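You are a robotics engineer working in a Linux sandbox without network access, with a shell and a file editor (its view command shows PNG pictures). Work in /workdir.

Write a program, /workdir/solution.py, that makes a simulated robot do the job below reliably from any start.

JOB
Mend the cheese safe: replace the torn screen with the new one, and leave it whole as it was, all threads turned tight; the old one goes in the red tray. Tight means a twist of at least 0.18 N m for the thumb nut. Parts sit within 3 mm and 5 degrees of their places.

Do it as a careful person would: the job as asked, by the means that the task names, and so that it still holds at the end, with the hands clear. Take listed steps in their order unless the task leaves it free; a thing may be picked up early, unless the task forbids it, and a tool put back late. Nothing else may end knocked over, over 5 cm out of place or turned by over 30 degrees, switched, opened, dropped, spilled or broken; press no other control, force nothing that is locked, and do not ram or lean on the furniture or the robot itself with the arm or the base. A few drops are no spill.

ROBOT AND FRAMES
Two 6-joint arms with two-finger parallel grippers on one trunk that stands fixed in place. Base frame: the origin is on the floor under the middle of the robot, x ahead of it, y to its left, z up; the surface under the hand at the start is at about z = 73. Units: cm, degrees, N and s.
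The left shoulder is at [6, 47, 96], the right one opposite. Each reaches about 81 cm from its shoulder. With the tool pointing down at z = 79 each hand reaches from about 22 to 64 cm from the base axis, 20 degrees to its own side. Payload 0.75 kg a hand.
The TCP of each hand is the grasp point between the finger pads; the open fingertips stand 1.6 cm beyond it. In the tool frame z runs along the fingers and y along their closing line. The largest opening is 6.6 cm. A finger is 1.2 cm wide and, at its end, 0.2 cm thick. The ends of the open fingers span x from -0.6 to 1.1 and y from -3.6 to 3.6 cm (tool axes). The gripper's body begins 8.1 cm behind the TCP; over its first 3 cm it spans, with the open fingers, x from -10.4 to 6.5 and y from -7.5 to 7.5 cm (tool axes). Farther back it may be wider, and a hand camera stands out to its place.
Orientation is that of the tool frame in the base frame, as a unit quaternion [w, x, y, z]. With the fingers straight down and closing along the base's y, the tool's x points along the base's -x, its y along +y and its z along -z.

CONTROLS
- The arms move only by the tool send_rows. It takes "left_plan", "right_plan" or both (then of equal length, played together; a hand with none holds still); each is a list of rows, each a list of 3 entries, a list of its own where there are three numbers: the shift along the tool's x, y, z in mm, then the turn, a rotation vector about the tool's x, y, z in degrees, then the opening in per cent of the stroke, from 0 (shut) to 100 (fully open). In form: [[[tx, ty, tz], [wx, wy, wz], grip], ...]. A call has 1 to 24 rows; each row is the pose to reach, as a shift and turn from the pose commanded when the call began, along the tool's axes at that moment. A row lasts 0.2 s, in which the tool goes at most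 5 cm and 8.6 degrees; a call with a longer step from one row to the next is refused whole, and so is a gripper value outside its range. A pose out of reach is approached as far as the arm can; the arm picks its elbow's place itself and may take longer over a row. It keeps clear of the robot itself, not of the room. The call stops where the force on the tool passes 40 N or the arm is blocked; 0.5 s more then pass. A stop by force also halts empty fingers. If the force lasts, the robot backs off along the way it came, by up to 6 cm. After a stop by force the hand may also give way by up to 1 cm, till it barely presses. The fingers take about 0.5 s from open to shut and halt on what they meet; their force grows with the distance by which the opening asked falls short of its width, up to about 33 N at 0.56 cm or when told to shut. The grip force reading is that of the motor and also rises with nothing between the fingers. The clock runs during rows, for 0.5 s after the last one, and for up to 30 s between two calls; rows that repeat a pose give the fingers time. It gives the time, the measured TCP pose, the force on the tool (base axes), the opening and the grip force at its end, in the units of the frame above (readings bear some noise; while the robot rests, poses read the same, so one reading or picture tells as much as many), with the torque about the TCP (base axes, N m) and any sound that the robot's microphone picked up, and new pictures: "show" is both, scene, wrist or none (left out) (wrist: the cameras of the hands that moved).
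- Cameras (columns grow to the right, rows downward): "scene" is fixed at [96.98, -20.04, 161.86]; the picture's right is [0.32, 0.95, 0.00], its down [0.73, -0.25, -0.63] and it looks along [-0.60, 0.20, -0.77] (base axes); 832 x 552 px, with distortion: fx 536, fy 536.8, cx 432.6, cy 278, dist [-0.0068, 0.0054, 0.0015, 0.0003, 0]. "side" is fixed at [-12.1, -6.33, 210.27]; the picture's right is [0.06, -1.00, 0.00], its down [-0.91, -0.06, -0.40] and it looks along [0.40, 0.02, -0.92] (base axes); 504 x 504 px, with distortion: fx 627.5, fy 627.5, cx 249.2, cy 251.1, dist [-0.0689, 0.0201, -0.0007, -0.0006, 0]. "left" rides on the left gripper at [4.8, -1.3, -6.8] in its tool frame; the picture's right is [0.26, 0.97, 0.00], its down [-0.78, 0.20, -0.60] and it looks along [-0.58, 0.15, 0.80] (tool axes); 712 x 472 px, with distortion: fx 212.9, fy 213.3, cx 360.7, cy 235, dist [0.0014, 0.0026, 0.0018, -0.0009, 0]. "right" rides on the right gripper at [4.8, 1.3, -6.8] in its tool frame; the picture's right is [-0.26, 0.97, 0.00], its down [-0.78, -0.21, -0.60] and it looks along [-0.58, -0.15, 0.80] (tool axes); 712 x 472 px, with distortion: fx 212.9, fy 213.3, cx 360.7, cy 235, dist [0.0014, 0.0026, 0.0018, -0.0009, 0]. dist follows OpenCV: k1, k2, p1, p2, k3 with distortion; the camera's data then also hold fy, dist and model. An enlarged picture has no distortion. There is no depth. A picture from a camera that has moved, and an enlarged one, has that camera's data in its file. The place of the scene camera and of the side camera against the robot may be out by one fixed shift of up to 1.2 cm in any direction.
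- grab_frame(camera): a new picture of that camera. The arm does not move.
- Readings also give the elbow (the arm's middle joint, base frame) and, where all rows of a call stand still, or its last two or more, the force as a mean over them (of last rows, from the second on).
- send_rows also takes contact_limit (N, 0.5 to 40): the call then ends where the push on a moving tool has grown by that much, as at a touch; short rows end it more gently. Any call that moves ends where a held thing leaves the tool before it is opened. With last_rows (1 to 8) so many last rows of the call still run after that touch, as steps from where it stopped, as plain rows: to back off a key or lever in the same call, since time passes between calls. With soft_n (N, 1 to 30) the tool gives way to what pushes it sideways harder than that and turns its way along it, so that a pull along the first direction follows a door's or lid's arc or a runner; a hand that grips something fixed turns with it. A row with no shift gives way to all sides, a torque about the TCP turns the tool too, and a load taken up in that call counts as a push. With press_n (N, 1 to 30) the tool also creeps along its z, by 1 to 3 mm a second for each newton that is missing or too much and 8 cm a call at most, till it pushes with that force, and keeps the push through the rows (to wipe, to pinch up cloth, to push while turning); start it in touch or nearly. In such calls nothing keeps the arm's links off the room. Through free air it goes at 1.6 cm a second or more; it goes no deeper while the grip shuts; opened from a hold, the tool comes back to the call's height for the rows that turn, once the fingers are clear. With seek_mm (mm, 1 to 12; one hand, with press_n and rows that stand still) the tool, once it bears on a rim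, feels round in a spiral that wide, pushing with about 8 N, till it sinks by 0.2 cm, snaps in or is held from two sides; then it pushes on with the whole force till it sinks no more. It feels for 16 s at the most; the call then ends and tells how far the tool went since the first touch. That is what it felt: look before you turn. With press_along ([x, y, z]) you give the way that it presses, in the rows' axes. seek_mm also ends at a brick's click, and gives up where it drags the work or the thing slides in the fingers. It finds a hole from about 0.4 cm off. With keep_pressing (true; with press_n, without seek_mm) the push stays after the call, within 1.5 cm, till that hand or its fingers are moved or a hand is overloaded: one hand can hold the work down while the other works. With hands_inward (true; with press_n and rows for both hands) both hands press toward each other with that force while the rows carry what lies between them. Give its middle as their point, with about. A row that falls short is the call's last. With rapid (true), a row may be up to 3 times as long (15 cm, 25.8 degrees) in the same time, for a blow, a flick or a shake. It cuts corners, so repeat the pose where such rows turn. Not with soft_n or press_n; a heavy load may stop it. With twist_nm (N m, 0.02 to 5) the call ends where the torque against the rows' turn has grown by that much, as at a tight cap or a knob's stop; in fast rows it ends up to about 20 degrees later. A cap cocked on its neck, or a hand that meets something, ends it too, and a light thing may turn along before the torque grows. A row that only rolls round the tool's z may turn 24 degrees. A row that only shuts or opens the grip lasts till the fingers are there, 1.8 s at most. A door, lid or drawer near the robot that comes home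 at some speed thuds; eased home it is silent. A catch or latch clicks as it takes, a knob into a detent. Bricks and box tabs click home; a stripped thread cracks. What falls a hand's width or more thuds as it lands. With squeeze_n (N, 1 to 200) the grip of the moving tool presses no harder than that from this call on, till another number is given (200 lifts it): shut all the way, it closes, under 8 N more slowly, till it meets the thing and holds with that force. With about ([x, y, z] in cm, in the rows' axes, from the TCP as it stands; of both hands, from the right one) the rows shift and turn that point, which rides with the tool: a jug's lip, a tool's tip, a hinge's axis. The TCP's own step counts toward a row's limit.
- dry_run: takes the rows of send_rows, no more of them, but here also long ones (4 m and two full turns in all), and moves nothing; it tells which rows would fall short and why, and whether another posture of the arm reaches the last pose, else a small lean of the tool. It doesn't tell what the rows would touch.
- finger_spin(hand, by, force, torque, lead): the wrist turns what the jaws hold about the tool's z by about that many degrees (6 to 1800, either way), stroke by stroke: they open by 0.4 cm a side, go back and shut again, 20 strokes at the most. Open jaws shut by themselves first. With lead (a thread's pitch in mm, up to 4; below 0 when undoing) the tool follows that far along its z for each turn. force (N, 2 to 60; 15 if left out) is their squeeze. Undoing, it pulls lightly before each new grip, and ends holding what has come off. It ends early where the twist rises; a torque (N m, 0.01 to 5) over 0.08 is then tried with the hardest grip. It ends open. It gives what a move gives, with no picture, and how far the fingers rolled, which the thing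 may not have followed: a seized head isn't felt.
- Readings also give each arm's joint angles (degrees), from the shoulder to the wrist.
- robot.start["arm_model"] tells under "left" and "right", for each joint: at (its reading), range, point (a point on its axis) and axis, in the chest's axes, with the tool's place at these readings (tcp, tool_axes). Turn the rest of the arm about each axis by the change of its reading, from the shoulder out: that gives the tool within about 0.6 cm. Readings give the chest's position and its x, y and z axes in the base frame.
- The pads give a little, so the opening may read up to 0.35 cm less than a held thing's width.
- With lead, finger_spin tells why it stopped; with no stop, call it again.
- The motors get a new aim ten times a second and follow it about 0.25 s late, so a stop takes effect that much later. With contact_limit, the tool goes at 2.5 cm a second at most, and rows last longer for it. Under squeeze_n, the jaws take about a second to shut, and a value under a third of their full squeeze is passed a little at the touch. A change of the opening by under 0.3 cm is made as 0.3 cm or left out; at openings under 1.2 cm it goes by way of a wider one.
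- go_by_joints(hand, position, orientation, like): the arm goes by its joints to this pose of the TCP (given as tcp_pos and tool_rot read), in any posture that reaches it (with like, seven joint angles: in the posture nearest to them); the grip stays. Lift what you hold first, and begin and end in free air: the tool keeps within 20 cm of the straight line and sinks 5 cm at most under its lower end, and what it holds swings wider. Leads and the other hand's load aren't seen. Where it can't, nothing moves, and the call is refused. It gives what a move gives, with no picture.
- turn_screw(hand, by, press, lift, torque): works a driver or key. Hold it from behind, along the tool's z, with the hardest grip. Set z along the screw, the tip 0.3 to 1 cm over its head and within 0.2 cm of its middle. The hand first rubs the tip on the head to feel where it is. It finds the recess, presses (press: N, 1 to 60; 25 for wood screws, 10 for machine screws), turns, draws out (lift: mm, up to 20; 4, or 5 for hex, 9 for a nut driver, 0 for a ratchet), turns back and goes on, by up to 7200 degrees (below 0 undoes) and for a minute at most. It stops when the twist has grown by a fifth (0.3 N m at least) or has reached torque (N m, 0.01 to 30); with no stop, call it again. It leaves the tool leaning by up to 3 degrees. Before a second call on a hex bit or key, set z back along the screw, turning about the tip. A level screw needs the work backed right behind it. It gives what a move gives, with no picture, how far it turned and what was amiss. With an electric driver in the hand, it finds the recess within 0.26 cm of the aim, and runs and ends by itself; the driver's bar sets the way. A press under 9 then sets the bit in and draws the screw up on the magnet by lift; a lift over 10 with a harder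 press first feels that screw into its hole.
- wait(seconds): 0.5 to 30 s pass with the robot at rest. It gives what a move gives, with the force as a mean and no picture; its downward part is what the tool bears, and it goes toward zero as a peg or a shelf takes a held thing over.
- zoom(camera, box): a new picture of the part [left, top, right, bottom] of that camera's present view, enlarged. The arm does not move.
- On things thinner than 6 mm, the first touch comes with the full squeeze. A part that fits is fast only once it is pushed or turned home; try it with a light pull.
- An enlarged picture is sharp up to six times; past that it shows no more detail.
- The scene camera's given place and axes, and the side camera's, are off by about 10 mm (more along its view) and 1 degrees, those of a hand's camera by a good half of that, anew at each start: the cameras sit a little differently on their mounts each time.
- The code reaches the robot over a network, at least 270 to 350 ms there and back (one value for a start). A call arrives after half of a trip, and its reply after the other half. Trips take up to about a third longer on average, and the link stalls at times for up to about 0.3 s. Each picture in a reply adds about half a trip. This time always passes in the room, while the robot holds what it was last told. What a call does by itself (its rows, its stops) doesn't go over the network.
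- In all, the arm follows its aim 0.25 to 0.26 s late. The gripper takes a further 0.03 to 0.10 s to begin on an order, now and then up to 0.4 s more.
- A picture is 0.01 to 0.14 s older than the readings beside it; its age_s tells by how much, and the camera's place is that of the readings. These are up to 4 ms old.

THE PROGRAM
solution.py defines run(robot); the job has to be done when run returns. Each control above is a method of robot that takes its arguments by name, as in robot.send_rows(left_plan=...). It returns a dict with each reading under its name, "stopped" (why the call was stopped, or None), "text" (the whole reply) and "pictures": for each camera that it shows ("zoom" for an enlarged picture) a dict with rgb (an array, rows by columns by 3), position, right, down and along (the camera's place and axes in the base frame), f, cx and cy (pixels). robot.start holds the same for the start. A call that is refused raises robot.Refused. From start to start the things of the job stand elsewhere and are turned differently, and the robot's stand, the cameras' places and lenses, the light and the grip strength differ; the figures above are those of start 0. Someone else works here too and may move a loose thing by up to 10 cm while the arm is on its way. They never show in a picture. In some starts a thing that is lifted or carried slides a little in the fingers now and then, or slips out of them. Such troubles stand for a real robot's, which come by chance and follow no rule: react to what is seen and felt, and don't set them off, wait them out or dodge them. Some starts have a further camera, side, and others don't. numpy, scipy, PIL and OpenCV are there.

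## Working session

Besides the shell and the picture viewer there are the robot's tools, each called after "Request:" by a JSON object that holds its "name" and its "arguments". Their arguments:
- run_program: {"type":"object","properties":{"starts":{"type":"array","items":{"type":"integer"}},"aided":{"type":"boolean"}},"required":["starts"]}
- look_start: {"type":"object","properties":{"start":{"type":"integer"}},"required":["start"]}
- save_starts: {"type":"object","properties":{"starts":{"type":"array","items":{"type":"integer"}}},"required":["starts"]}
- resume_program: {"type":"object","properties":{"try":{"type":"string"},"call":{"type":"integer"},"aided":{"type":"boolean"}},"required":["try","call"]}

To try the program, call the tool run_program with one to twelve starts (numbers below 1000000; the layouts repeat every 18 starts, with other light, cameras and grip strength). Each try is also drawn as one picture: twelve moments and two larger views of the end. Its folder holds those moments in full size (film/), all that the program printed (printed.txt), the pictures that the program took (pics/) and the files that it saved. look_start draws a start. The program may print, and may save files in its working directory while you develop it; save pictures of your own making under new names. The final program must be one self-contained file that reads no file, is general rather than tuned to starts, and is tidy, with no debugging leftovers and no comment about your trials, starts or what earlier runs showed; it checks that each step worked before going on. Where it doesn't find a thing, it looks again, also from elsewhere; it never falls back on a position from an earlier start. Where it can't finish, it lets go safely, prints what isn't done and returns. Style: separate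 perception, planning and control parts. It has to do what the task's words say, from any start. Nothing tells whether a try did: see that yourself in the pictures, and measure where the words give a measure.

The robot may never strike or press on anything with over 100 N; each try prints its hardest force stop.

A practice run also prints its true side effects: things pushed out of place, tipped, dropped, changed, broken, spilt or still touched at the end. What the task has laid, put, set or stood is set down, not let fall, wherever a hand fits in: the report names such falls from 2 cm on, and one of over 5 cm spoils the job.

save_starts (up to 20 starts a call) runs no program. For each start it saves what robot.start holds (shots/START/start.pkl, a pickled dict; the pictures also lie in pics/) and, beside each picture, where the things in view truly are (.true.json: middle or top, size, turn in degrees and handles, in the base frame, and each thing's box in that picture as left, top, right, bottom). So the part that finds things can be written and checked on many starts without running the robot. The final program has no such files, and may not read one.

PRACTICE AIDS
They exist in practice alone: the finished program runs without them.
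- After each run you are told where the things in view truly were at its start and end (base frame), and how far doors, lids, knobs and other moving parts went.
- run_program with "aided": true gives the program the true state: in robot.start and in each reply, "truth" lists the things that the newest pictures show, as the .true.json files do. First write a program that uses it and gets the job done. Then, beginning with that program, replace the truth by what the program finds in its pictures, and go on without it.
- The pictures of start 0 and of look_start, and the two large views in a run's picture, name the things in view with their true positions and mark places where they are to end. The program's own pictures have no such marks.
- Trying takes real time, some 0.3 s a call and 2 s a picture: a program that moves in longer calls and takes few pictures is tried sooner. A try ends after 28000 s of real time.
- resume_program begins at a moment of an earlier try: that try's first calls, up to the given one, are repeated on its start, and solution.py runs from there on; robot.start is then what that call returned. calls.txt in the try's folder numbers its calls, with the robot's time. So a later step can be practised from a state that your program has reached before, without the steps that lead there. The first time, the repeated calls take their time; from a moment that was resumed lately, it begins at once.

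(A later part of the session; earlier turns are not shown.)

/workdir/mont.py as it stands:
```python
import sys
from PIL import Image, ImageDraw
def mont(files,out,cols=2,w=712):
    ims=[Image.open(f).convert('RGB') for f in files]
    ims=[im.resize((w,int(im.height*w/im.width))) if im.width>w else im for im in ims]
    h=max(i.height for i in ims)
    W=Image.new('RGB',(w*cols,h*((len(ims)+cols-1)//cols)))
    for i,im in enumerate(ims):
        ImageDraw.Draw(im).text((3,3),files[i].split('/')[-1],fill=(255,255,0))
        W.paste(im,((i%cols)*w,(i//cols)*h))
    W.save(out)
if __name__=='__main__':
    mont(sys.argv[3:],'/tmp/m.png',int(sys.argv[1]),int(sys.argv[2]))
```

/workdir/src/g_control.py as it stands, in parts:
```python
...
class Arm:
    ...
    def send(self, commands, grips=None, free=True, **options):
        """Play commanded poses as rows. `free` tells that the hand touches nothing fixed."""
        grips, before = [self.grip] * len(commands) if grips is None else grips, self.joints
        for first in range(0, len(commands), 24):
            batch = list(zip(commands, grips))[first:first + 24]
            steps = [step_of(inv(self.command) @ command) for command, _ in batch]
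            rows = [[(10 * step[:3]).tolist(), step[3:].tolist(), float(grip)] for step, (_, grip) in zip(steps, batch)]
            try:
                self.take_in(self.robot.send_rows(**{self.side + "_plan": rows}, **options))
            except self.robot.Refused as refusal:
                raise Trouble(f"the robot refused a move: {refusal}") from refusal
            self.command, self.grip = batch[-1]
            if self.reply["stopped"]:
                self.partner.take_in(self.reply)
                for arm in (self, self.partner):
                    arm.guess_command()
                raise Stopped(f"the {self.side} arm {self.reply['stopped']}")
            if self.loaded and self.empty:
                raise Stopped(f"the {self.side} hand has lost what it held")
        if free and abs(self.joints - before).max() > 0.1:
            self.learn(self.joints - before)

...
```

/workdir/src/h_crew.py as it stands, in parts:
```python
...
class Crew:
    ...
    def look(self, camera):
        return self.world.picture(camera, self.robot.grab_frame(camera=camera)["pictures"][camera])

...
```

```bash
cd /workdir && cat dev/harness.py dev/v.py dev/stub.py
```

```text
"development only: logging, checkpoints, truth"
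import core,time,os,pickle,copy,sys,traceback,re
from core import *
LOG=open('log.txt','a',buffering=1)
def log(*a): print(*a,file=LOG)
CUR={}
class Tap:
    "counts calls and keeps the newest truth"
    def __init__(s,robot):
        s._r=robot; s.start=robot.start; s.Refused=robot.Refused; s.n=0; s.truth=robot.start.get('truth'); s.t=robot.start.get('time_s',0); s.t0=time.time(); CUR['robot']=s
    def __getattr__(s,name):
        if name.startswith('_'): raise AttributeError(name)
        f=getattr(s._r,name)
        def call(**kw):
            s.n+=1; r=f(**kw)
            if r.get('truth'): s.truth=r['truth']
            s.t=r.get('time_s',s.t)
            for c in r.get('pictures') or {}: open('picidx.txt','a').write(f'{s.n} {c}\n')
            extra={k:v for k,v in r.items() if not k.startswith(('left','right','chest','stopped in')) and k not in('stops so far','text','truth','pictures','time_s','arm_model','taken') and v and name!='zoom'}
            if extra: log(f'  !! call {s.n} {name}',extra)
            return r
        return call
    def __reduce__(s): return (type(None),())
    def tr(s,*names): return ' '.join(f"[{t['name']} {t.get('centre')} {t.get('yaw')} {t.get('tilt')}]" for t in s.truth or [] if t['name'] in names)
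last=[None]; SAVE=[True]
def _trace(*a): last[0]=a
def _seen(p,n,f,st,su):
    k=getattr(p,'k',None) or CUR['robot'].n; p.k=k
    log(f'     see {k} {p.camera} {n} {f.share:.2f} {f.count} {st} chi {su:.1f}')
    if SAVE[0]:
        a=last[0]; pts=a[2].points
        p.dbg=draw(p,apply(f.pose,pts),a[3],im=getattr(p,'dbg',None))
        cv2.imwrite(f'dbg_{k:04d}_{p.camera}.jpg',p.dbg[...,::-1])
def _note(*a):
    r=CUR['robot']
    if a[0] in('hover','ends') and r.truth and 'world' in CUR:
        W=CUR['world']; h=[n for sd in OTHER for n in W.held(sd)][0]; tn={'roof':'safe roof','new screen':'new screen'}.get(h,'thumb nut'); mid={'roof':2,'new screen':6.45}.get(h,.8)
        sf=get(r.truth,'cheese safe'); bel=apply(W.pose(h),(0,0,mid))-apply(W.pose('safe'),(0,0,8.8))
        if sf and get(r.truth,tn): a+=('visionerr',min((bel-(np.array(t['centre'])-sf[0]['centre']) for t in get(r.truth,tn)),key=norm))
    log(f'n{r.n} t{r.t}',*[round(float(x),2) if isinstance(x,float) else x for x in a])
core.TRACE=_trace; core.SEEN=_seen; core.NOTE=NOTE=_note
def rep(A,tag=''):
    log(f"{tag} n{A.robot.n} t{A.robot.t} P{A.pose[:3,3]} F{A.reading('force')} Tq{A.reading('wrist_torque')} o{A.opening} g{A.reading('grip_force')} q{A.joints}")
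OPS=[None]; DEPTH=[0]
def _rec(cls,name):
    f=getattr(cls,name)
    def g(s,*a,**k):
        top=DEPTH[0]==0 and OPS[0] is not None and s in (CUR.get('world'),getattr(CUR.get('world'),'belief',None))
        DEPTH[0]+=1
        try: r=f(s,*a,**k)
        finally: DEPTH[0]-=1
        if top:
            R=CUR['robot']; b=a
            if name=='picture': r.k=R.n; b=(a[0],R.n)
            elif a and isinstance(a[0],Picture): b=(a[0].k,)+a[1:]
            elif name in('track_held','choose'): b=(a[0],[p.k for p in a[1]])+a[2:]
            P_(OPS[0]).dump((name,b,k,dict(CUR['world'].openings),R.n,R.truth if name=='picture' else None)); OPS[0].flush()
        return r
    setattr(cls,name,g)
for _n in 'put hold reshape forget moved_to picture balance observe track_held choose'.split(): _rec(World,_n)
_rec(Belief,'loosen')
def record(job):
    CUR['world']=job.world; OPS[0]=open('ops.pkl','wb'); P_(OPS[0]).dump(job.world)
def replay(run,hook=None,last=1e9,ck=None):
    f=open(f'/workdir/runs/{run}/ops.pkl','rb'); W=U_(f).load(); P=pics(run); got={}; n0=-1
    if ck is not None: n0,job=load(f'{run}/ck_{ck}'); W=job.world
    class R: n=0; t=0; truth=None
    CUR['robot']=R
    while True:
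        try: name,a,k,W.openings,R.n,th=U_(f).load()
        except EOFError: return W
        if R.n>last: return W
        if R.n<=n0: continue
        if name=='picture': R.truth=th; got={a[1]:W.picture(a[0],P[a[1]][1]()),**dict(list(got.items())[:5])}; got[a[1]].k=a[1]; r=got[a[1]]
        elif name=='track_held' and isinstance(a[0],int): a=(a[1],[a[0]]); r=W.track_held(a[0],[got[a[1][0]]])
        elif name in('track_held','choose'): r=getattr(W,name)(a[0],[got[i] for i in a[1]],*a[2:],**k)
        elif name in('balance','observe'): r=getattr(W,name)(got[a[0]],*a[1:],**k)
        else: r=getattr(W.belief if name=='loosen' else W,name)(*a,**k)
        if hook: hook(W,R,name,a,r)
class P_(pickle.Pickler):
    def persistent_id(s,o):
        if isinstance(o,Shape):
            for k,v in vars(core).items():
                if v is o: return k
            for e in (None,0,1,2,3):
                if o.marks and (o is open_safe(e) or o is open_safe()): return f'open_safe({e})' if o is open_safe(e) else 'open_safe()'
class OldThing(tuple):
    def __new__(c,*a): return Thing(a[0],a[1],np.eye(4),a[2]) if len(a)==3 else Thing(*a)
class U_(pickle.Unpickler):
    def find_class(s,m,n): return OldThing if n=='Thing' else super().find_class(m,n)
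    def persistent_load(s,k): return eval(k,vars(core))
def ck(name,job):
    with open(f'ck_{name}.pkl','wb') as f: P_(f).dump((job.robot.n,job))
    log('ck',name,job.robot.n)
def load(path):
    n,job=U_(open('/workdir/runs/'+path+'.pkl','rb')).load(); vars(job.plan).setdefault('setbacks',0); vars(job).setdefault('watchers',[]); return n,job
def unck(robot,path):
    robot.n,job=load(path); job.robot=robot
    for a in job.arms.values(): a.robot=robot
    record(job)
    return job
def state(job):
    W=job.world
    return ' '.join(f"[{n} {W.pose(n)[:3,3]} {heading(W.pose(n)[:3,0]):.0f}]" for n in W.things if W.shape(n).solids and 'stud' not in n)
def play(job,first=0,last=99):
    r=job.robot
    for k,(title,step,*args) in enumerate(job.steps()):
        if not first<=k<=last: continue
        log(f'== {k} {title} n{r.n} t{r.t} real {time.time()-r.t0:.0f}'); ck(str(k),job)
        try: job.attempt(step,*args) if hasattr(job,'attempt') else step(*args)
        except Exception as e:
            log(traceback.format_exc()); print('FAILED',k,title,repr(e)); return False
        log('   believe',state(job))
        if r.truth: log('   truth',' '.join(f"[{t['name']} {t.get('centre')} {t.get('yaw')} {t.get('tilt')}]" for t in r.truth if t['name'] not in('fly screen','scrap tray')))
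    log(f'== end n{r.n} t{r.t} real {time.time()-r.t0:.0f}'); ck('end',job); return True

def pics(run):
    "call number -> (camera, loader)"
    idx=[l.split() for l in open(f'/workdir/runs/{run}/picidx.txt')]; fs=sorted(glob.glob(f'/workdir/runs/{run}/pics/*.png'),key=lambda f:int(os.path.basename(f).split('_')[0]))[-len(idx):]
    return {int(n):(c,lambda f=f,c=c:loadpic(run,int(os.path.basename(f).split('_')[0]),c)) for (n,c),f in zip(idx,fs)}
def auto(robot,last=99):
    "a fresh try, or the checkpoint that matches a resumed one"
    r=Tap(robot); t=robot.start['time_s']
    if not t:
        job=Job(r); record(job); return play(job,0,last)
    best=None
    for f in sorted(glob.glob('/workdir/runs/*/log.txt')):
        for l in open(f):
            m=re.match(r'== (\w+) .*n(\d+) t([\d.]+) real',l)
            if m and abs(float(m[3])-t)<1.5:
                path=f.split('/')[-2]+'/ck_'+m[1]
                try: j=load(path)[1]
                except Exception as e: log(path,repr(e)); continue
                d=max(norm(j.arms[s].reading('tcp_pos')-robot.start[s+'_tcp_pos']) for s in OTHER); log(path,d)
                if d<1.2 and (not best or d<best[2]+.02): best=path,m[1],d
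    log('resume',best); job=unck(r,best[0]); return play(job,int(best[1]),last)

def which_start(robot):
    def far(s):
        st=pickle.load(open(s+'/start.pkl','rb'))
        return norm(np.subtract(st['pictures']['scene']['position'],robot.start['pictures']['scene']['position']))+norm(np.subtract(st['left_tcp_pos'],robot.start['left_tcp_pos']))
    s=min(glob.glob('/workdir/shots/*'),key=far); return int(s.split('/')[-1]) if far(s)<.5 else None
def inject(name,skip,share):
    "practice only: let go of a carried thing part way along its (skip+1)-th route"
    travel=Crew.travel; n=[skip]
    def t(s,side,pose):
        if name in s.world.held(side) and norm(pose[:3,3]-s.arms[side].pose[:3,3])>8:
            n[0]-=1
            if n[0]==-1:
                arm=s.arms[side]; path=s.plan.route(side,pose); arm.follow(path[:max(1,int(len(path)*share))])
                log('INJECT drop',name,s.world.pose(name)[:3,3]); arm.loaded=False
                arm.send([arm.command]*4,[100.]*4,free=False); arm.shut(); arm.loaded=True
                raise Stopped('injected drop')
        return travel(s,side,pose)
    Crew.travel=t
def trial(robot,faults={},noside=()):
    s=which_start(robot); log('start',s)
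    if s in noside: robot.start['pictures'].pop('side',None)
    if s in faults: inject(*faults[s])
    return auto(robot)
"compact log: v.py RUN [from_step] [to_step] [-s]"
import sys,re,glob
a=[x for x in sys.argv[1:] if x[0]!='-']; lo=int(a[1]) if len(a)>1 else 0; hi=int(a[2]) if len(a)>2 else 99; k=lo
for f in sorted(glob.glob(f'/workdir/runs/{a[0]}/log.txt')):
    print('#####',f.split('/')[-2]); ns=0
    for l in open(f):
        if l.startswith('== ') and l.split()[1]!='end': k=int(l.split()[1]); ns=0
        if not lo<=k<=hi or l.startswith('ck'): continue
        if l.startswith('     see') and '-s' not in sys.argv:
            m=re.search(r' (\d\.\d\d) (\d+) \[.*chi (\S+)',l)
            if float(m[1])>=.55 and float(m[3])<30 or '-q' in sys.argv: continue
        if l.startswith(('   believe','   truth')) and '-t' not in sys.argv: continue
        if ' stroke ' in l and '-k' not in sys.argv:
            ns+=1
            if ns>1: continue
        if 'stops so far' in l and 'stopped' not in l: continue
        if l.startswith(('    ^','    ~')): continue
        l=re.sub(r'\s+',' ',l.rstrip()).replace('[ ','[').replace('/workdir/','')
        print(l[:400 if "-t" in sys.argv else 190])
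import sys; sys.path.insert(0,'/workdir/dev')
from harness import *
def run(robot):
    auto(robot)
```

```bash
cd /workdir && cat src/d_world.py src/e_search.py
```

```text
# ======================================================================== perception: the world

class Belief:
    """A joint Gaussian over named groups of six numbers."""

    def __init__(self):
        self.mean, self.cov, self.slots = np.zeros(0), np.zeros((0, 0)), {}

    def reset(self, name, spread):
        if name not in self.slots:
            self.slots[name] = np.arange(6) + len(self.mean)
            self.mean, self.cov = np.pad(self.mean, (0, 6)), np.pad(self.cov, (0, 6))
        self.fade(name, np.zeros(6), spread)

    def of(self, name):
        return self.mean[self.slots[name]]

    def spread(self, name):
        return np.sqrt(abs(self.cov.diagonal()[self.slots[name]]))

    def fade(self, name, keep, spread):
        """Keep a share of what is known of a group and let the rest go back to `spread` about zero."""
        at = self.slots[name]
        self.mean[at] *= keep
        self.cov[at] *= keep[:, None]
        self.cov[:, at] *= keep
        self.loosen(name, np.sqrt(1 - keep ** 2) * spread)

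    def loosen(self, name, spread):
        at = self.slots[name]
        self.cov[at, at] += np.square(spread)

    def linearise(self, predict, names):
        """A predicted pose and how it is nudged by each number of the named groups."""
        pose = predict(self.mean)
        back, slopes = inv(pose), np.zeros((6, len(self.mean)))
        for index in np.concatenate([self.slots[name] for name in names]):
            if self.cov[index, index] > 0:
                trial = self.mean.copy()
                trial[index] += 0.01
                slopes[:, index] = step_of(back @ predict(trial)) / 0.01
        return pose, slopes

    def measure(self, slopes, miss, noise):
        """Take in a measurement that missed its prediction by `miss`."""
        doubt = slopes @ self.cov @ slopes.T
        self.learn(slopes, doubt @ np.linalg.solve(doubt + np.diag(noise ** 2), miss), np.diag(noise ** -2))

    def learn(self, slopes, step, information):
        """Take in a fit that moved the predicted pose by `step`."""
        cross = self.cov @ slopes.T
        doubt = slopes @ cross
        self.mean = self.mean + cross @ np.linalg.solve(doubt + 1e-8 * np.eye(6), step)
        self.cov = self.cov - cross @ information @ inv(np.eye(6) + doubt @ information) @ cross.T
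        self.cov = (self.cov + self.cov.T) / 2


Sighting = namedtuple("Sighting", "share count surprise")
Thing = namedtuple("Thing", "parent pivot pose shape")


def between_pads(pose, shape):
    """A held thing's pose in the tool frame, as the pads centre it and square it up."""
    if shape is SCREEN and abs(pose[1, 0]) < 0.7:
        return pose
    axis, kept = (pose[:3, 0], (0, 1, 0)) if shape is SCREEN else (pose[:3, 2], (1, 0, 1))
    pose = PADS @ frame(rot(np.degrees(np.cross(axis, axis * kept / norm(axis * kept))))) @ inv(PADS) @ pose
    return shift(y=-pose[1, 3]) @ pose


def footing(pose, shape, level):
    """The upright frame at some level under the middle of a thing, however that lies."""
    middle = apply(pose, (0, 0, extent(shape)[1] / 2))
    return frame(rot_z(heading(pose[:3, 1]) - 90), (*middle[:2], level))


def alike(first, second, shape):
    """Whether two poses of a thing are turned the same way, as far as that can be seen."""
    change = inv(first) @ second
    return tilt(change) < 15 if shape is NUT else norm(turn_of(change)) < 10


class World:
    """Where the hands, the cameras and the things truly are, as far as the pictures have shown.

    Each thing hangs from a parent at a nominal pose, with an unknown nudge about a pivot. Each arm has unknown
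    fixed offsets in its joints, and some play that changes as it moves.
    """
    JOINT_OFFSETS = (1.3, 0.7, 0.7, 3.0, 1.0, 1.8)
    JOINT_PLAY = np.array([0.08, 0.1, 0.12, 0.2, 0.2, 0.2])
    IN_HAND = np.array([0.15, 0.05, 0.15, 0.6, 2.5, 0.6])
    SLID = np.array([0.35, 0.05, 0.35, 0.6, 6.0, 0.6])
    DROOPED = np.array([0.2, 0.1, 0.2, 6.0, 6.0, 2.0])

    def __init__(self, start):
        self.belief, self.things, self.gains = Belief(), {}, {}
        self.arms = {side: Kinematics(start, side) for side in ("left", "right")}
        self.joints = {side: arm.home for side, arm in self.arms.items()}
        self.openings = {side: start[side + "_opening"] for side in self.arms}
        self.put("table", None, shift(z=TABLE_HEIGHT), (0, 0, 0.4, 0, 0, 0), TABLE)
        for side in self.arms:
            self.belief.reset(side, self.JOINT_OFFSETS)
            self.belief.reset(side + " play", self.JOINT_PLAY)
        self.cameras = list(start["pictures"])
        for camera, data in start["pictures"].items():
            pose = Picture(camera, data).pose
            if camera in self.arms:
                self.put(camera + " camera", camera, inv(self.arms[camera].tool) @ pose,
                         (0.4, 0.4, 0.6, 0.3, 0.3, 0.3))
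            else:
                self.put(camera + " camera", None, pose, (0.9, 0.9, 1.3, 0.8, 0.8, 0.8))

    def put(self, name, parent, pose, spread, shape=None, pivot=None):
        """Begin anew with a thing, at `pose` in its parent's frame."""
        shape = shape or (self.shape(name) if name in self.things else NOTHING)
        pivot = pose if pivot is None else pivot
        self.things[name] = Thing(parent, pivot, inv(pivot) @ pose, shape)
        self.belief.reset(name, spread)

    def hold(self, name, side, pose, spread):
        """Let a thing go along with a hand from now on, at `pose` in its tool frame."""
        self.put(name, side, pose, spread, pivot=PADS)

    def forget(self, name):
        self.things.pop(name, None)

    def root(self, name):
        """What a thing rests on or in that itself stands on the table or is in a hand."""
        if name in self.arms or self.things[name].parent in ("table", *self.arms):
            return name
        return self.root(self.things[name].parent)

    def held(self, side):
        return [name for name, thing in self.things.items() if thing.parent == side and thing.shape.bulk]

    def reshape(self, name, shape):
        self.things[name] = self.things[name]._replace(shape=shape)

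    def moved_to(self, side, joints):
        keep = np.exp(-abs(joints - self.joints[side]).max() / 25 - abs(joints - self.joints[side]) / 4)
        self.belief.fade(side + " play", keep, self.JOINT_PLAY)
        self.joints[side] = joints

    def offsets(self, side, state=None):
        state = self.belief.mean if state is None else state
        return state[self.belief.slots[side]] + state[self.belief.slots[side + " play"]]

    def pose(self, name, state=None):
        if name is None:
            return np.eye(4)
        state = self.belief.mean if state is None else state
        if name in self.arms:
            return self.arms[name].forward(self.joints[name] + self.offsets(name, state))
        thing = self.things[name]
        return self.pose(thing.parent, state) @ thing.pivot @ nudge(state[self.belief.slots[name]]) @ thing.pose

    def within(self, outer, name, state=None):
        """The pose of one thing in another's frame."""
        return inv(self.pose(outer, state)) @ self.pose(name, state)

    def groups(self, name):
        if name is None:
            return set()
        return {name, name + " play"} if name in self.arms else {name} | self.groups(self.things[name].parent)

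    def expect(self, outer, name):
        """The pose of one thing in another's frame, its slopes and its covariance."""
        pose, slopes = self.belief.linearise(lambda state: self.within(outer, name, state),
                                             self.groups(outer) ^ self.groups(name))
        return pose, slopes, slopes @ self.belief.cov @ slopes.T

    def shape(self, name):
        return hand(round(self.openings[name], 2)) if name in self.arms else self.things[name].shape

    def cover(self, name):
        """The solids with which a thing hides others. The tray is known by its outline but is hollow."""
        return TRAY.bulk if self.shape(name) is TRAY else self.shape(name).solids

    def ground(self, point, without):
        """The height over the table of the top of whatever lies under a point."""
        tops = [0.0]
        for name, thing in self.things.items():
            if thing.shape.solids and without not in (name, self.root(name)) and thing.parent not in self.arms:
                pose = self.within("table", name)
                line = apply(inv(pose), [(*point[:2], 40), (*point[:2], -5)])
                tops += [apply(pose, solid.corners)[:, 2].max() for solid in thing.shape.bulk
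                         if solid.hides(line[0], line[1:])[0]]
        return max(tops)

    def landed(self, place, name):
        """A thing's place, lifted on to anything low that lies there."""
        step = self.ground(place[:3, 3], name) - place[2, 3]
        return shift(z=step * (abs(step) < 3.2)) @ place

    def picture(self, camera, data):
        picture = Picture(camera, data, self.gains.get(camera, 1.0))
        if camera in self.arms:
            tool = picture.pose @ inv(self.things[camera + " camera"].pivot)
            self.moved_to(camera, self.arms[camera].inverse(tool))
        return picture

    def balance(self, picture):
        """Set a camera's white balance by the white roof on the safe."""
        points = ring(2, ROOF_TOP) + ring(4, ROOF_TOP) + ring(6, ROOF_TOP, 8)
        pixels = picture.project(apply(self.within(picture.camera + " camera", "safe"), points))
        samples = picture.rgb[tuple(pixels[picture.inside(pixels)].round().astype(int).T[::-1])]
        samples = samples[samples.min(1) > 0.6 * np.percentile(samples.min(1), 90)] if len(samples) else samples
        if len(samples) >= 10:
            self.gains[picture.camera] = 200 / np.median(samples, 0)
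            picture.set_gain(self.gains[picture.camera])

    def observe(self, picture, name, search=False):
        """Look for a thing where it is expected and learn from it. Returns the sighting, or None."""
        camera, solids = picture.camera + " camera", self.shape(name).solids
        expected, slopes, doubt = self.expect(camera, name)
        screens = [(self.within(camera, other), self.cover(other)) for other in [*self.things, *self.arms]
                   if other != name and self.shape(other).solids and not (search and self.root(other) == name)]
        guesses = [None] + (rough_poses(picture, solids, expected, doubt, screens) if search else [])
        fits = [fit_outline(picture, solids, expected, doubt, screens, guess) for guess in guesses]
        fit = max(filter(None, fits), key=lambda fit: fit.share * fit.count, default=None)
        if fit:
            step = step_of(inv(expected) @ fit.pose)
            surprise = step @ np.linalg.solve(doubt + 1e-8 * np.eye(6), step)
            SEEN(picture, name, fit, step, surprise)
            if fit.share >= 0.5 and surprise < 60:
                self.belief.learn(slopes, step, fit.information)
                return Sighting(fit.share, fit.count, surprise)
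        return None

    def choose(self, name, pictures, guesses, enough=1.0):
        """Settle on the guess at a thing's pose that some pictures bear out best. Returns its sightings.

        Each guess holds the arguments of `put`, or none for the present belief, and tells whether to search round
        it. The first is favoured, and is taken at once if every picture shows the share `enough` of its outline.
        """
        before, trials = self.belief, []
        for *guess, search in guesses:
            self.belief = deepcopy(before)
            if guess:
                self.put(name, *guess)
            seen = [self.observe(picture, name, search) for picture in pictures]
            merit = sum(each.share ** 2 * each.count * np.exp(-each.surprise / 80) for each in seen if each)
            trials.append((merit * (1 if trials else 1.15), self.belief, self.things[name], seen))
            if len(trials) == 1 and all(each and each.share > enough for each in seen):
                break
        _, self.belief, self.things[name], seen = max(trials, key=lambda trial: trial[0])
        return seen

    def track_held(self, name, pictures):
        """Follow a held thing, which may have slid or swung round between the pads."""
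        side, shape = self.things[name].parent, self.shape(name)
        pose = inv(PADS) @ between_pads(self.within(side, name), shape)
        ways = [(0, self.IN_HAND), (0, self.SLID)]
        ways += [(0, self.DROOPED)] * bool(shape is SCREEN and abs(pose[1, 0]) < 0.7)
        ways += [(way * swing, self.IN_HAND) for swing in (6, 12, 20, 30, 45, 60) for way in (-1, 1)]
        return self.choose(name, pictures, [(side, PADS @ frame(rot([0, swing, 0])) @ pose, spread, shape, PADS,
                                             spread is not self.IN_HAND) for swing, spread in ways], 0.65)


# ======================================================================== perception: searching the table

GRID = np.stack(np.meshgrid(np.arange(0.0, 101), np.arange(-85.0, 86), indexing="ij"), -1)
AHEAD = GRID[..., 0] > 18


def cells_at(height):
    return np.dstack([GRID, np.full(GRID.shape[:2], height)])


def seen_from_above(picture, camera, height):
    """A picture's colours over the grid at some height; black where it shows nothing."""
    points = apply(inv(camera), cells_at(height))
    pixels = picture.project(points)
    return picture.colours(pixels) * (picture.inside(pixels, 1) & (points[..., 2] > 2))[..., None]


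def tint(rgb):
    return (rgb + 3) / (rgb.sum(-1, keepdims=True) + 9)


class Survey:
    """A picture laid over the table, for finding things by their colours and for finding free room."""

    def __init__(self, world, picture, sought=None):
        self.picture, self.camera = picture, world.pose(picture.camera + " camera")
        self.height = world.pose("table")[2, 3]
        self.known = [part for name, thing in world.things.items() if thing.shape.solids and world.root(name) != sought
                      for part in moved(thing.shape.bulk, world.pose(name))]
        middle = seen_from_above(picture, self.camera, self.height)[40:80, 45:125].reshape(-1, 3)
        middle = middle[~is_black(middle)]
        self.table = np.median(middle, 0) if len(middle) > 200 else np.zeros(3)

    def is_table(self, rgb):
        shade = rgb.sum(-1) / (self.table.sum() + 1)
        return (norm(tint(rgb) - tint(self.table), axis=-1) < 0.022) & (shade > 0.45) & (shade < 1.6)

    def mask(self, colour, height):
        """Where the grid shows a colour at some height, apart from the things that are known."""
        rgb = seen_from_above(self.picture, self.camera, self.height + height)
        if colour == "pale":
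            shown = is_white(rgb) & ~self.is_table(rgb)
        else:
            shown = self.is_table(rgb) if colour == "table" else COLOURS[colour](rgb)
        shown[shown] = ~hidden(self.known, self.camera[:3, 3], cells_at(self.height + height)[shown])
        return np.float32(shown)

    def best_place(self, shape, allowed, level):
        """The score and the place, at some level over the table, at which a thing's marks fit best."""
        masks = {key: self.mask(key[0], level + key[1]) for key in {(colour, z) for _, _, z, colour, _ in shape.marks}}
        masks = {key: np.pad(cv2.GaussianBlur(mask, (0, 0), 0.6), 16) for key, mask in masks.items()}
        found = []
        for yaw in range(-90, 90, 5):
            score = np.zeros(GRID.shape[:2], np.float32)
            for x, y, z, colour, weight in shape.marks:
                row, column = np.round(rot_z(yaw)[:2, :2] @ (x, y) + 16).astype(int)
                score += weight * masks[colour, z][row:row + len(score), column:column + score.shape[1]]
            cell = np.unravel_index(np.argmax(score * allowed), score.shape)
            found.append((float(score[cell]), frame(rot_z(yaw), (*GRID[cell], level))))
        return max(found, key=lambda place: place[0])


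def likely_places(surveys, shape, areas):
    """Where the pictures show a thing in the areas given for some levels, the place with the most support first."""
    found = [survey.best_place(shape, area, level) for survey in surveys for level, area in areas.items()]

    def support(place):
        return place[0] ** 3 + sum(score ** 3 for score, pose in found if norm(pose[:3, 3] - place[1][:3, 3]) < 6)

    places = []
    for score, pose in sorted(found, key=support, reverse=True):
        if score > 0.25 and all(norm(pose[:3, 3] - other[:3, 3]) > 5 for other in places):
            places.append(pose)
    return places


def near(point, distance):
    return norm(GRID - point[:2], axis=-1) < distance


def bare_table(surveys):
    """For each cell of the grid, how far it is from the nearest one not seen to be bare table."""
    bare = np.uint8(np.max([survey.mask("table", 0) for survey in surveys], 0))
    bare = cv2.morphologyEx(bare, cv2.MORPH_CLOSE, np.ones((2, 2), np.uint8))
    return cv2.distanceTransform(np.pad(bare, 1), cv2.DIST_L2, 5)[1:-1, 1:-1]


def inland(bare):
    """For each cell of the grid, how far it is from the table's edge."""
    top = cv2.fillConvexPoly(np.zeros(bare.shape, np.uint8), cv2.convexHull(cv2.findNonZero(np.uint8(bare > 2.5))), 1)
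    return cv2.distanceTransform(np.pad(top, 1), cv2.DIST_L2, 5)[1:-1, 1:-1]


def tear_area(world, picture, slot):
    """How much of a tear's red-brown rim a picture shows in the mesh of one of the safe's slots, in square cm."""
    cells = np.stack(np.meshgrid(0, np.arange(-4.8, 4.9, 0.1), np.arange(2.0, 11, 0.1)), -1)[:, 0]
    pixels = picture.project(apply(world.within(picture.camera + " camera", "safe") @ SLOTS[slot], cells))
    r, g, b = np.moveaxis(picture.colours(pixels), -1, 0)
    rusty = np.uint8((r > 1.22 * g) & (g > 1.04 * b) & (r > 30) & picture.inside(pixels))
    return 0.01 * cv2.morphologyEx(rusty, cv2.MORPH_TOPHAT, np.ones((11, 11), np.uint8)).sum()
```

```bash
cd /workdir && awk '$1>=100 && $1<=165' runs/033_start100/calls.txt | tr '\n' ';' | sed 's/send_rows/S/g; s/grab_frame/G/g; s/ s / /g' ; echo; ls runs/033_start100/pics | grep png | sed -n '45,100p' | tr '\n' ' '; ls runs/033_start100/film; cat runs/033_start100/pics/050*.json | head -50 | tr -d '\n ' | cut -c1-600
```

```text
100 205.0 S;101 209.7 S;102 210.8 S;103 214.7 S;104 215.9 S;105 216.9 S;106 221.5 S;107 222.7 S;108 226.5 S;109 231.4 S;110 232.6 S;111 235.0 S;112 236.8 S;113 237.1 G;114 239.7 S;115 241.7 S;116 243.3 S;117 247.6 S;118 249.4 S;119 249.7 G;120 252.3 S;121 253.6 wait;122 256.8 S;123 257.1 G;124 260.7 S;125 261.0 G;126 265.3 S;127 265.6 G;128 274.1 S;129 275.5 S;130 275.8 G;131 276.3 G;132 276.7 G;133 277.2 G;134 279.9 S;135 280.2 G;136 291.8 S;137 294.8 S;138 295.1 G;139 301.6 S;140 302.0 G;141 314.2 S;142 316.5 S;143 316.8 G;144 317.5 G;145 317.9 G;146 318.4 G;147 320.9 S;148 324.4 S;149 324.6 G;150 335.4 S;151 335.7 G;152 348.7 S;153 349.0 G;154 358.9 S;155 359.2 G;156 371.4 S;157 374.9 S;158 375.2 G;159 375.6 G;160 376.1 G;161 376.6 G;162 379.1 S;163 381.9 S;164 382.2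 G;165 387.9 S;
085_left.png 091_right.png 093_right.png 095_right.png 096_right.png 100_right.png 105_right.png 110_right.png 115_right.png 121_right.png 126_right.png 132_right.png 136_right.png 138_right.png 145_right.png 150_right.png 152_right.png 154_right.png 158_scene.png 159_right.png 160_left.png 161_side.png 163_right.png 167_left.png 169_left.png 173_scene.png 174_right.png 175_left.png 176_side.png 179_right.png 182_right.png 184_right.png 187_right.png 190_scene.png 191_right.png 192_left.png 193_side.png 196_right.png 198_right.png 201_right.png 204_right.png 206_right.png 209_right.png 211_scene.png 212_right.png 213_left.png 214_side.png 216_right.png 218_right.png 222_left.png 224_left.png 228_scene.png 229_right.png 230_left.png 231_side.png 234_right.png 00_0s.png
01_50s.png
02_92s.png
03_132s.png
04_215s.png
05_292s.png
06_431s.png
07_530s.png
08_642s.png
09_733s.png
10_808s.png
11_921s.pngcat: 'runs/033_start100/pics/050*.json': No such file or directory
```

```bash
cd /workdir/runs/033_start100/pics && python /workdir/mont.py 3 520 136_right.png 138_right.png 145_right.png 150_right.png 152_right.png 154_right.png 158_scene.png 159_right.png 161_side.png && cat 145_right.json | tr -d '\n ' | cut -c1-500; echo; cat 138_right.json | tr -d '\n ' | cut -c1-300
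```

```text
{"position":[38.84,-9.62,103.48],"right":[-0.5363,0.8369,0.1091],"down":[0.7298,0.3947,0.5583],"along":[0.4241,0.379,-0.8224],"f":212.9,"cx":360.7,"cy":235.0,"fy":213.3,"dist":[0.0014,0.0026,0.0018,-0.0009,0],"model":"radial","age_s":0.025}

{"position":[40.2,-8.2,98.99],"right":[-0.5409,0.8339,0.1097],"down":[0.7271,0.398,0.5594],"along":[0.4228,0.3824,-0.8216],"f":212.9,"cx":360.7,"cy":235.0,"fy":213.3,"dist":[0.0014,0.0026,0.0018,-0.0009,0],"model":"radial","age_s":0.024}
```

View /tmp/m.png

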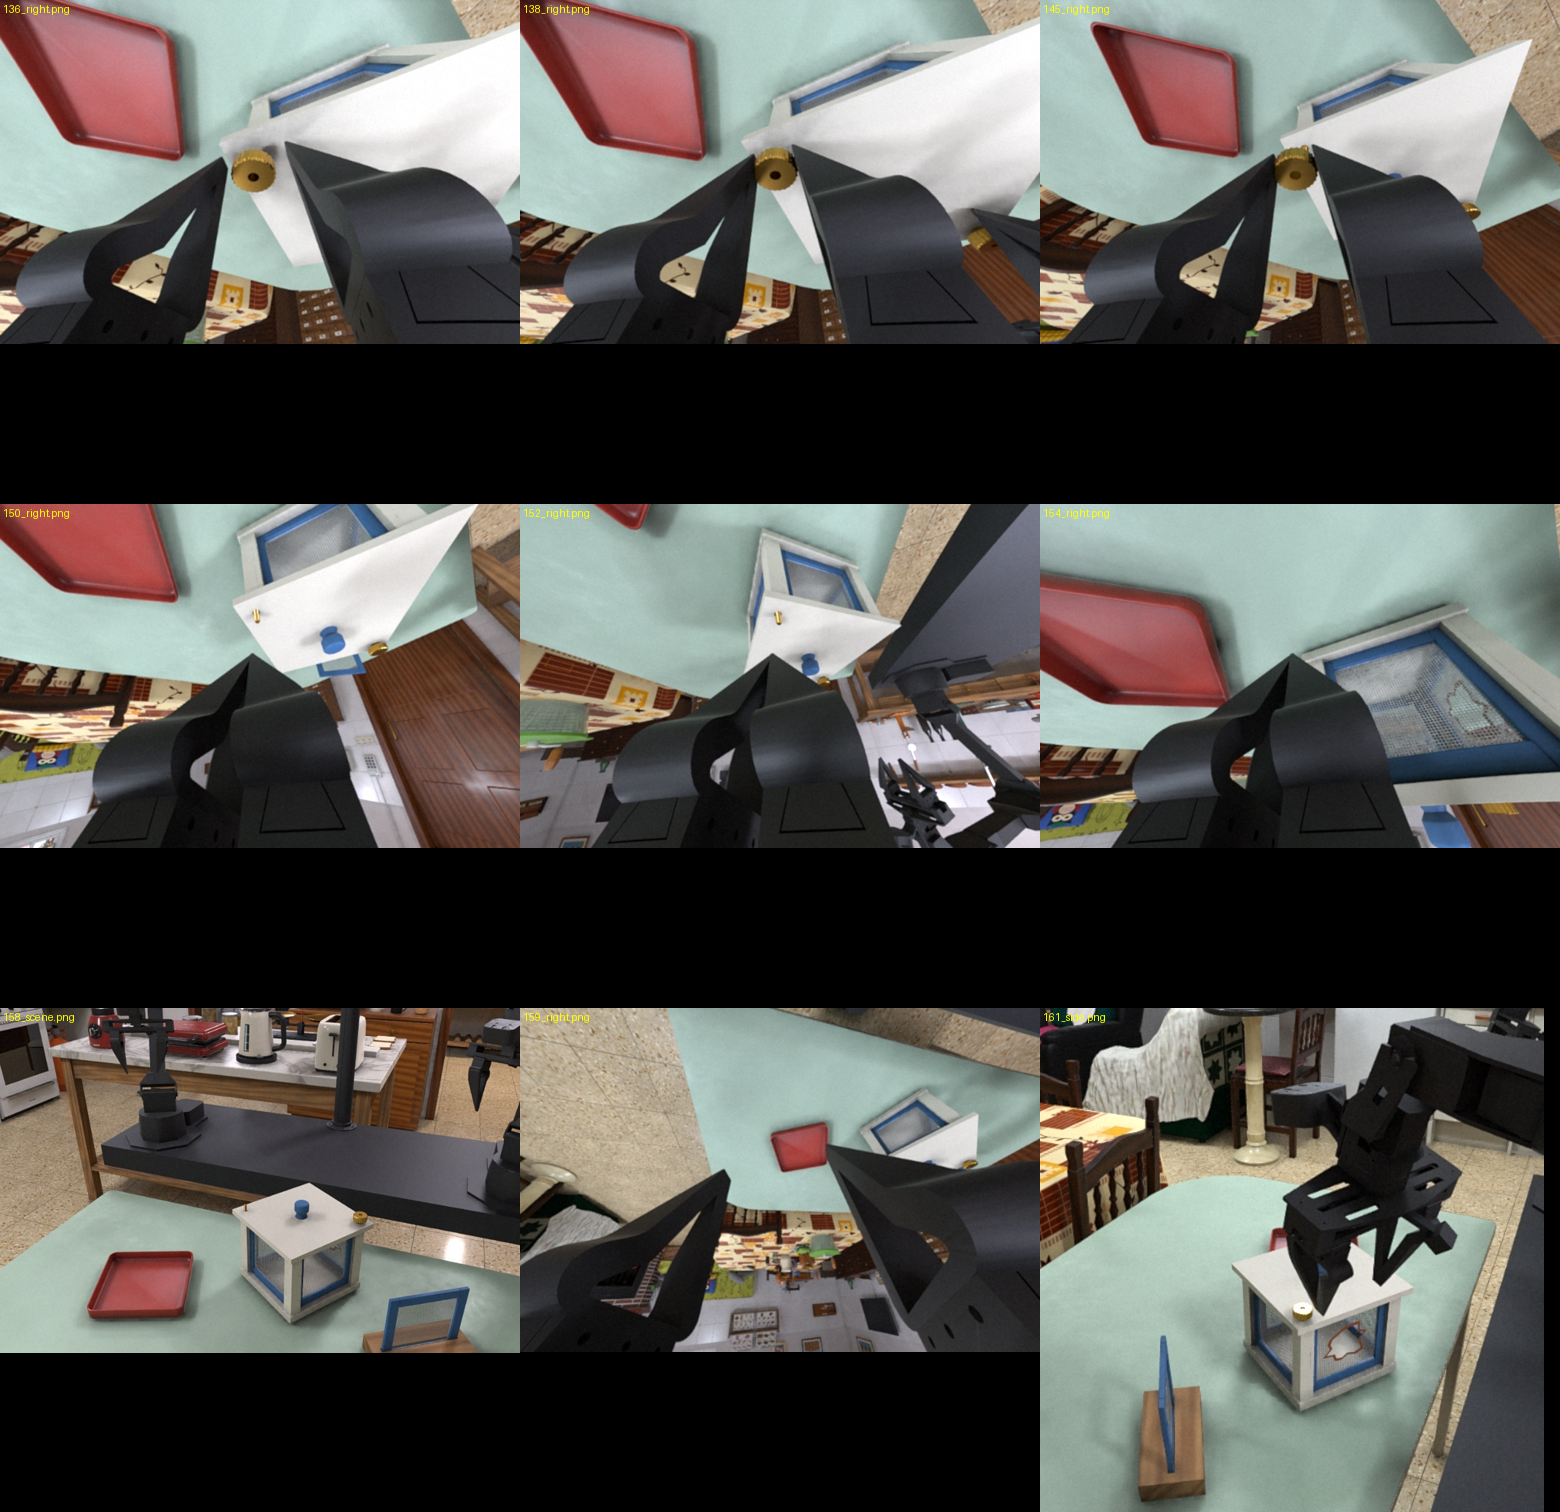

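```bash
cd /workdir && awk '$1>=385 && $1<=470' runs/033_start101/calls.txt | tr '\n' ';' | sed 's/send_rows/S/g; s/grab_frame/G/g; s/ s / /g' ; echo; ls runs/033_start101/pics | grep png | tail -85 | sed 's/.png//' | tr '\n' ' '
```

```text
385 783.4 S;386 783.8 G;387 786.7 S;388 787.0 G;389 788.7 S;390 794.4 S;391 796.0 S;392 796.4 G;393 802.3 S;394 802.7 G;395 803.3 G;396 810.6 S;397 816.4 S;398 816.7 G;399 817.2 G;400 819.7 wait;401 823.5 S;402 828.6 S;403 829.0 G;404 842.5 S;405 842.9 G;406 849.6 G;407 853.8 S;408 857.6 S;409 858.0 G;410 860.3 S;411 860.7 G;412 862.5 S;413 863.8 S;414 866.4 S;415 866.9 G;416 869.6 S;417 869.9 G;418 871.9 S;419 872.3 G;420 874.1 S;421 874.5 G;422 875.7 S;423 877.4 S;424 877.7 G;425 880.5 S;426 880.9 G;427 882.8 S;428 888.5 S;429 890.0 S;430 890.3 G;431 896.1 S;432 897.2 S;433 897.6 G;434 898.1 G;435 905.2 S;436 909.5 S;437 909.8 G;438 910.3 G;439 911.9 S;440 912.3 G;441 912.8 G;442 919.7 S;443 920.0 G;444 920.5 G;445 923.0 wait;446 924.5 S;447 928.4 S;448 933.5 S;449 933.8 G;450 947.6 S;451 948.0 G;452 949.4 G;453 953.5 S;454 957.7 S;455 958.0 G;456 960.2 S;457 960.6 G;458 962.4 S;459 963.7 S;460 966.1 S;461 966.5 G;462 969.2 S;463 969.5 G;464 971.6 S;465 972.0 G;466 973.8 S;467 974.1 G;468 976.0 S;469 976.3 G;470 979.2 S;
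378_left 383_left 385_left 387_left 389_left 392_left 396_left 399_left 400_right 404_left 405_right 409_right 411_right 412_left 415_left 417_left 422_left 423_left 425_left 427_left 429_left 431_left 435_left 437_left 438_right 441_left 442_right 447_right 449_right 450_left 453_left 456_left 460_left 462_left 464_left 466_left 469_left 471_left 475_left 478_left 479_right 483_left 484_right 486_left 487_right 489_left 490_right 495_right 497_right 498_left 502_left 504_left 508_left 510_left 512_left 514_left 516_left 518_left 522_left 525_left 526_right 530_left 531_right 533_left 534_right 539_right 541_right 542_left 545_left 547_left 552_left 553_left 555_left 557_left 559_left 561_left 565_left 568_left 569_right 572_left 573_right 575_left 580_left 582_left 586_left 
```

```bash
cd /workdir/runs/033_start101/pics && python /workdir/mont.py 3 500 437_left.png 438_right.png 441_left.png 442_right.png 486_left.png 487_right.png 489_left.png 490_right.png 495_right.png && python - <<'E'
from PIL import Image
im=Image.open('/tmp/m.png'); print(im.size)
E
cat /workdir/mont.py
```

```text
(1500, 993)
import sys
from PIL import Image, ImageDraw
def mont(files,out,cols=2,w=712):
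    ims=[Image.open(f).convert('RGB') for f in files]
    ims=[im.resize((w,int(im.height*w/im.width))) if im.width>w else im for im in ims]
    h=max(i.height for i in ims)
    W=Image.new('RGB',(w*cols,h*((len(ims)+cols-1)//cols)))
    for i,im in enumerate(ims):
        ImageDraw.Draw(im).text((3,3),files[i].split('/')[-1],fill=(255,255,0))
        W.paste(im,((i%cols)*w,(i//cols)*h))
    W.save(out)
if __name__=='__main__':
    mont(sys.argv[3:],'/tmp/m.png',int(sys.argv[1]),int(sys.argv[2]))
```

View /tmp/m.png

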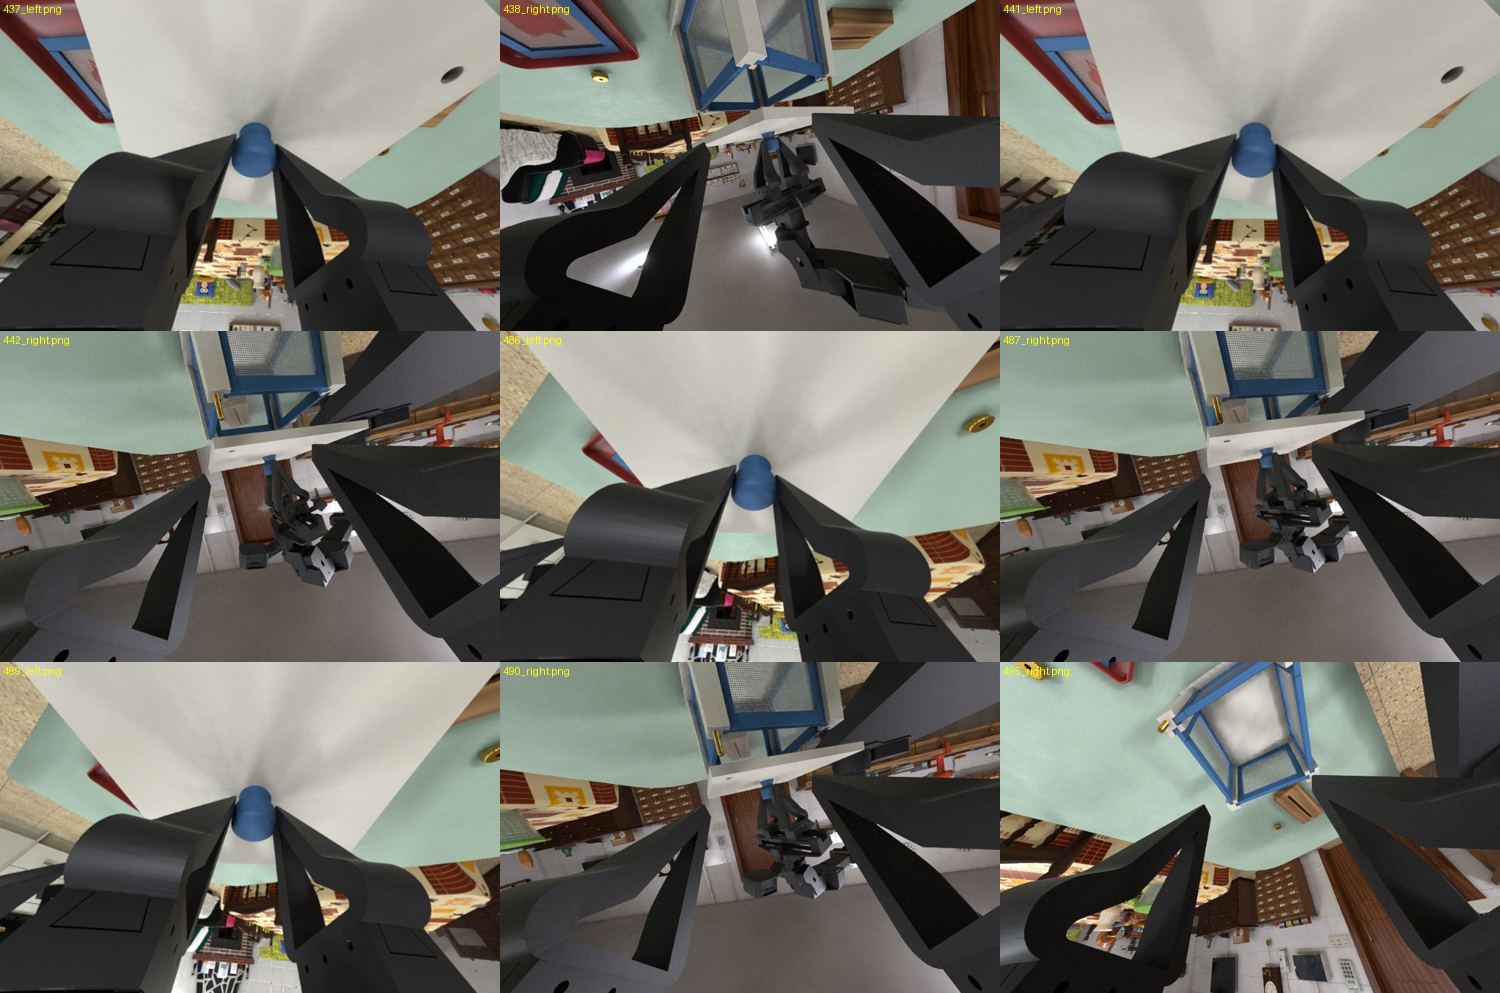

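```bash
cd /workdir && awk '$1>=300' runs/033_start104/calls.txt | tr '\n' ';' | sed 's/send_rows/S/g; s/grab_frame/G/g; s/ s / /g' | sed 's/[0-9]* [0-9.]* G;//g'; echo; ls runs/033_start104/pics | grep png | tail -110 | sed 's/.png//; s/_left/L/; s/_right/R/' | tr '\n' ' '
```

```text
300 735.6 S;301 737.0 S;302 742.9 S;303 744.3 S;304 748.2 S;306 752.4 S;308 758.0 S;309 759.2 S;310 760.5 S;311 763.1 S;313 765.5 S;315 767.9 S;317 770.2 S;319 772.8 S;322 775.4 S;325 781.6 S;328 788.1 S;331 791.4 S;334 794.4 S;337 801.3 S;340 808.3 S;343 815.4 S;346 822.4 S;349 829.3 S;352 837.2 S;355 844.3 S;358 848.3 S;361 851.7 wait;362 855.6 S;363 859.2 S;364 864.6 S;366 869.1 S;370 881.1 S;373 886.5 S;375 888.8 S;377 890.9 S;379 894.0 wait;380 899.7 S;381 901.2 S;384 908.1 S;387 917.2 S;388 918.5 S;391 924.7 S;394 929.1 S;397 938.4 S;398 939.5 S;401 942.1 wait;404 944.7 S;407 948.5 S;410 951.7 S;413 955.3 S;416 962.2 S;419 967.2 wait;422 972.3 S;425 974.6 S;428 978.9 S;431 982.7 S;434 989.9 S;437 992.5 wait;440 999.5 S;441 1005.3 S;442 1006.8 S;445 1010.8 S;448 1017.0 S;449 1018.8 S;450 1021.5 S;452 1025.7 S;453 1027.0 S;
294L 298L 301L 303L 305L 307L 309L 310_scene 311L 312_scene 314L 315_scene 318L 319R 320_scene 322R 324R 328R 333R 334_scene 337R 338R 339_scene 340R 348R 350R 355L 357L 359L 362L 364L 365_scene 367L 368_scene 370L 371_scene 373L 374R 376L 377R 379L 380R 382L 383R 385L 386R 388L 389R 391L 392R 395L 396R 398L 399R 401L 402R 404L 405R 410R 412R 413L 415_scene 417L 418_scene 420L 422L 424L 428L 429_scene 431L 432_scene 435L 436R 438L 439R 441L 442R 445L 446R 448L 449_scene 451L 452_scene 454L 455R 457L 458R 460L 461R 463L 464R 466L 467_scene 469L 470_scene 472L 473R 475L 476R 478L 479R 481L 482R 484L 485_scene 489L 490_scene 492L 493_scene 497L 
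```

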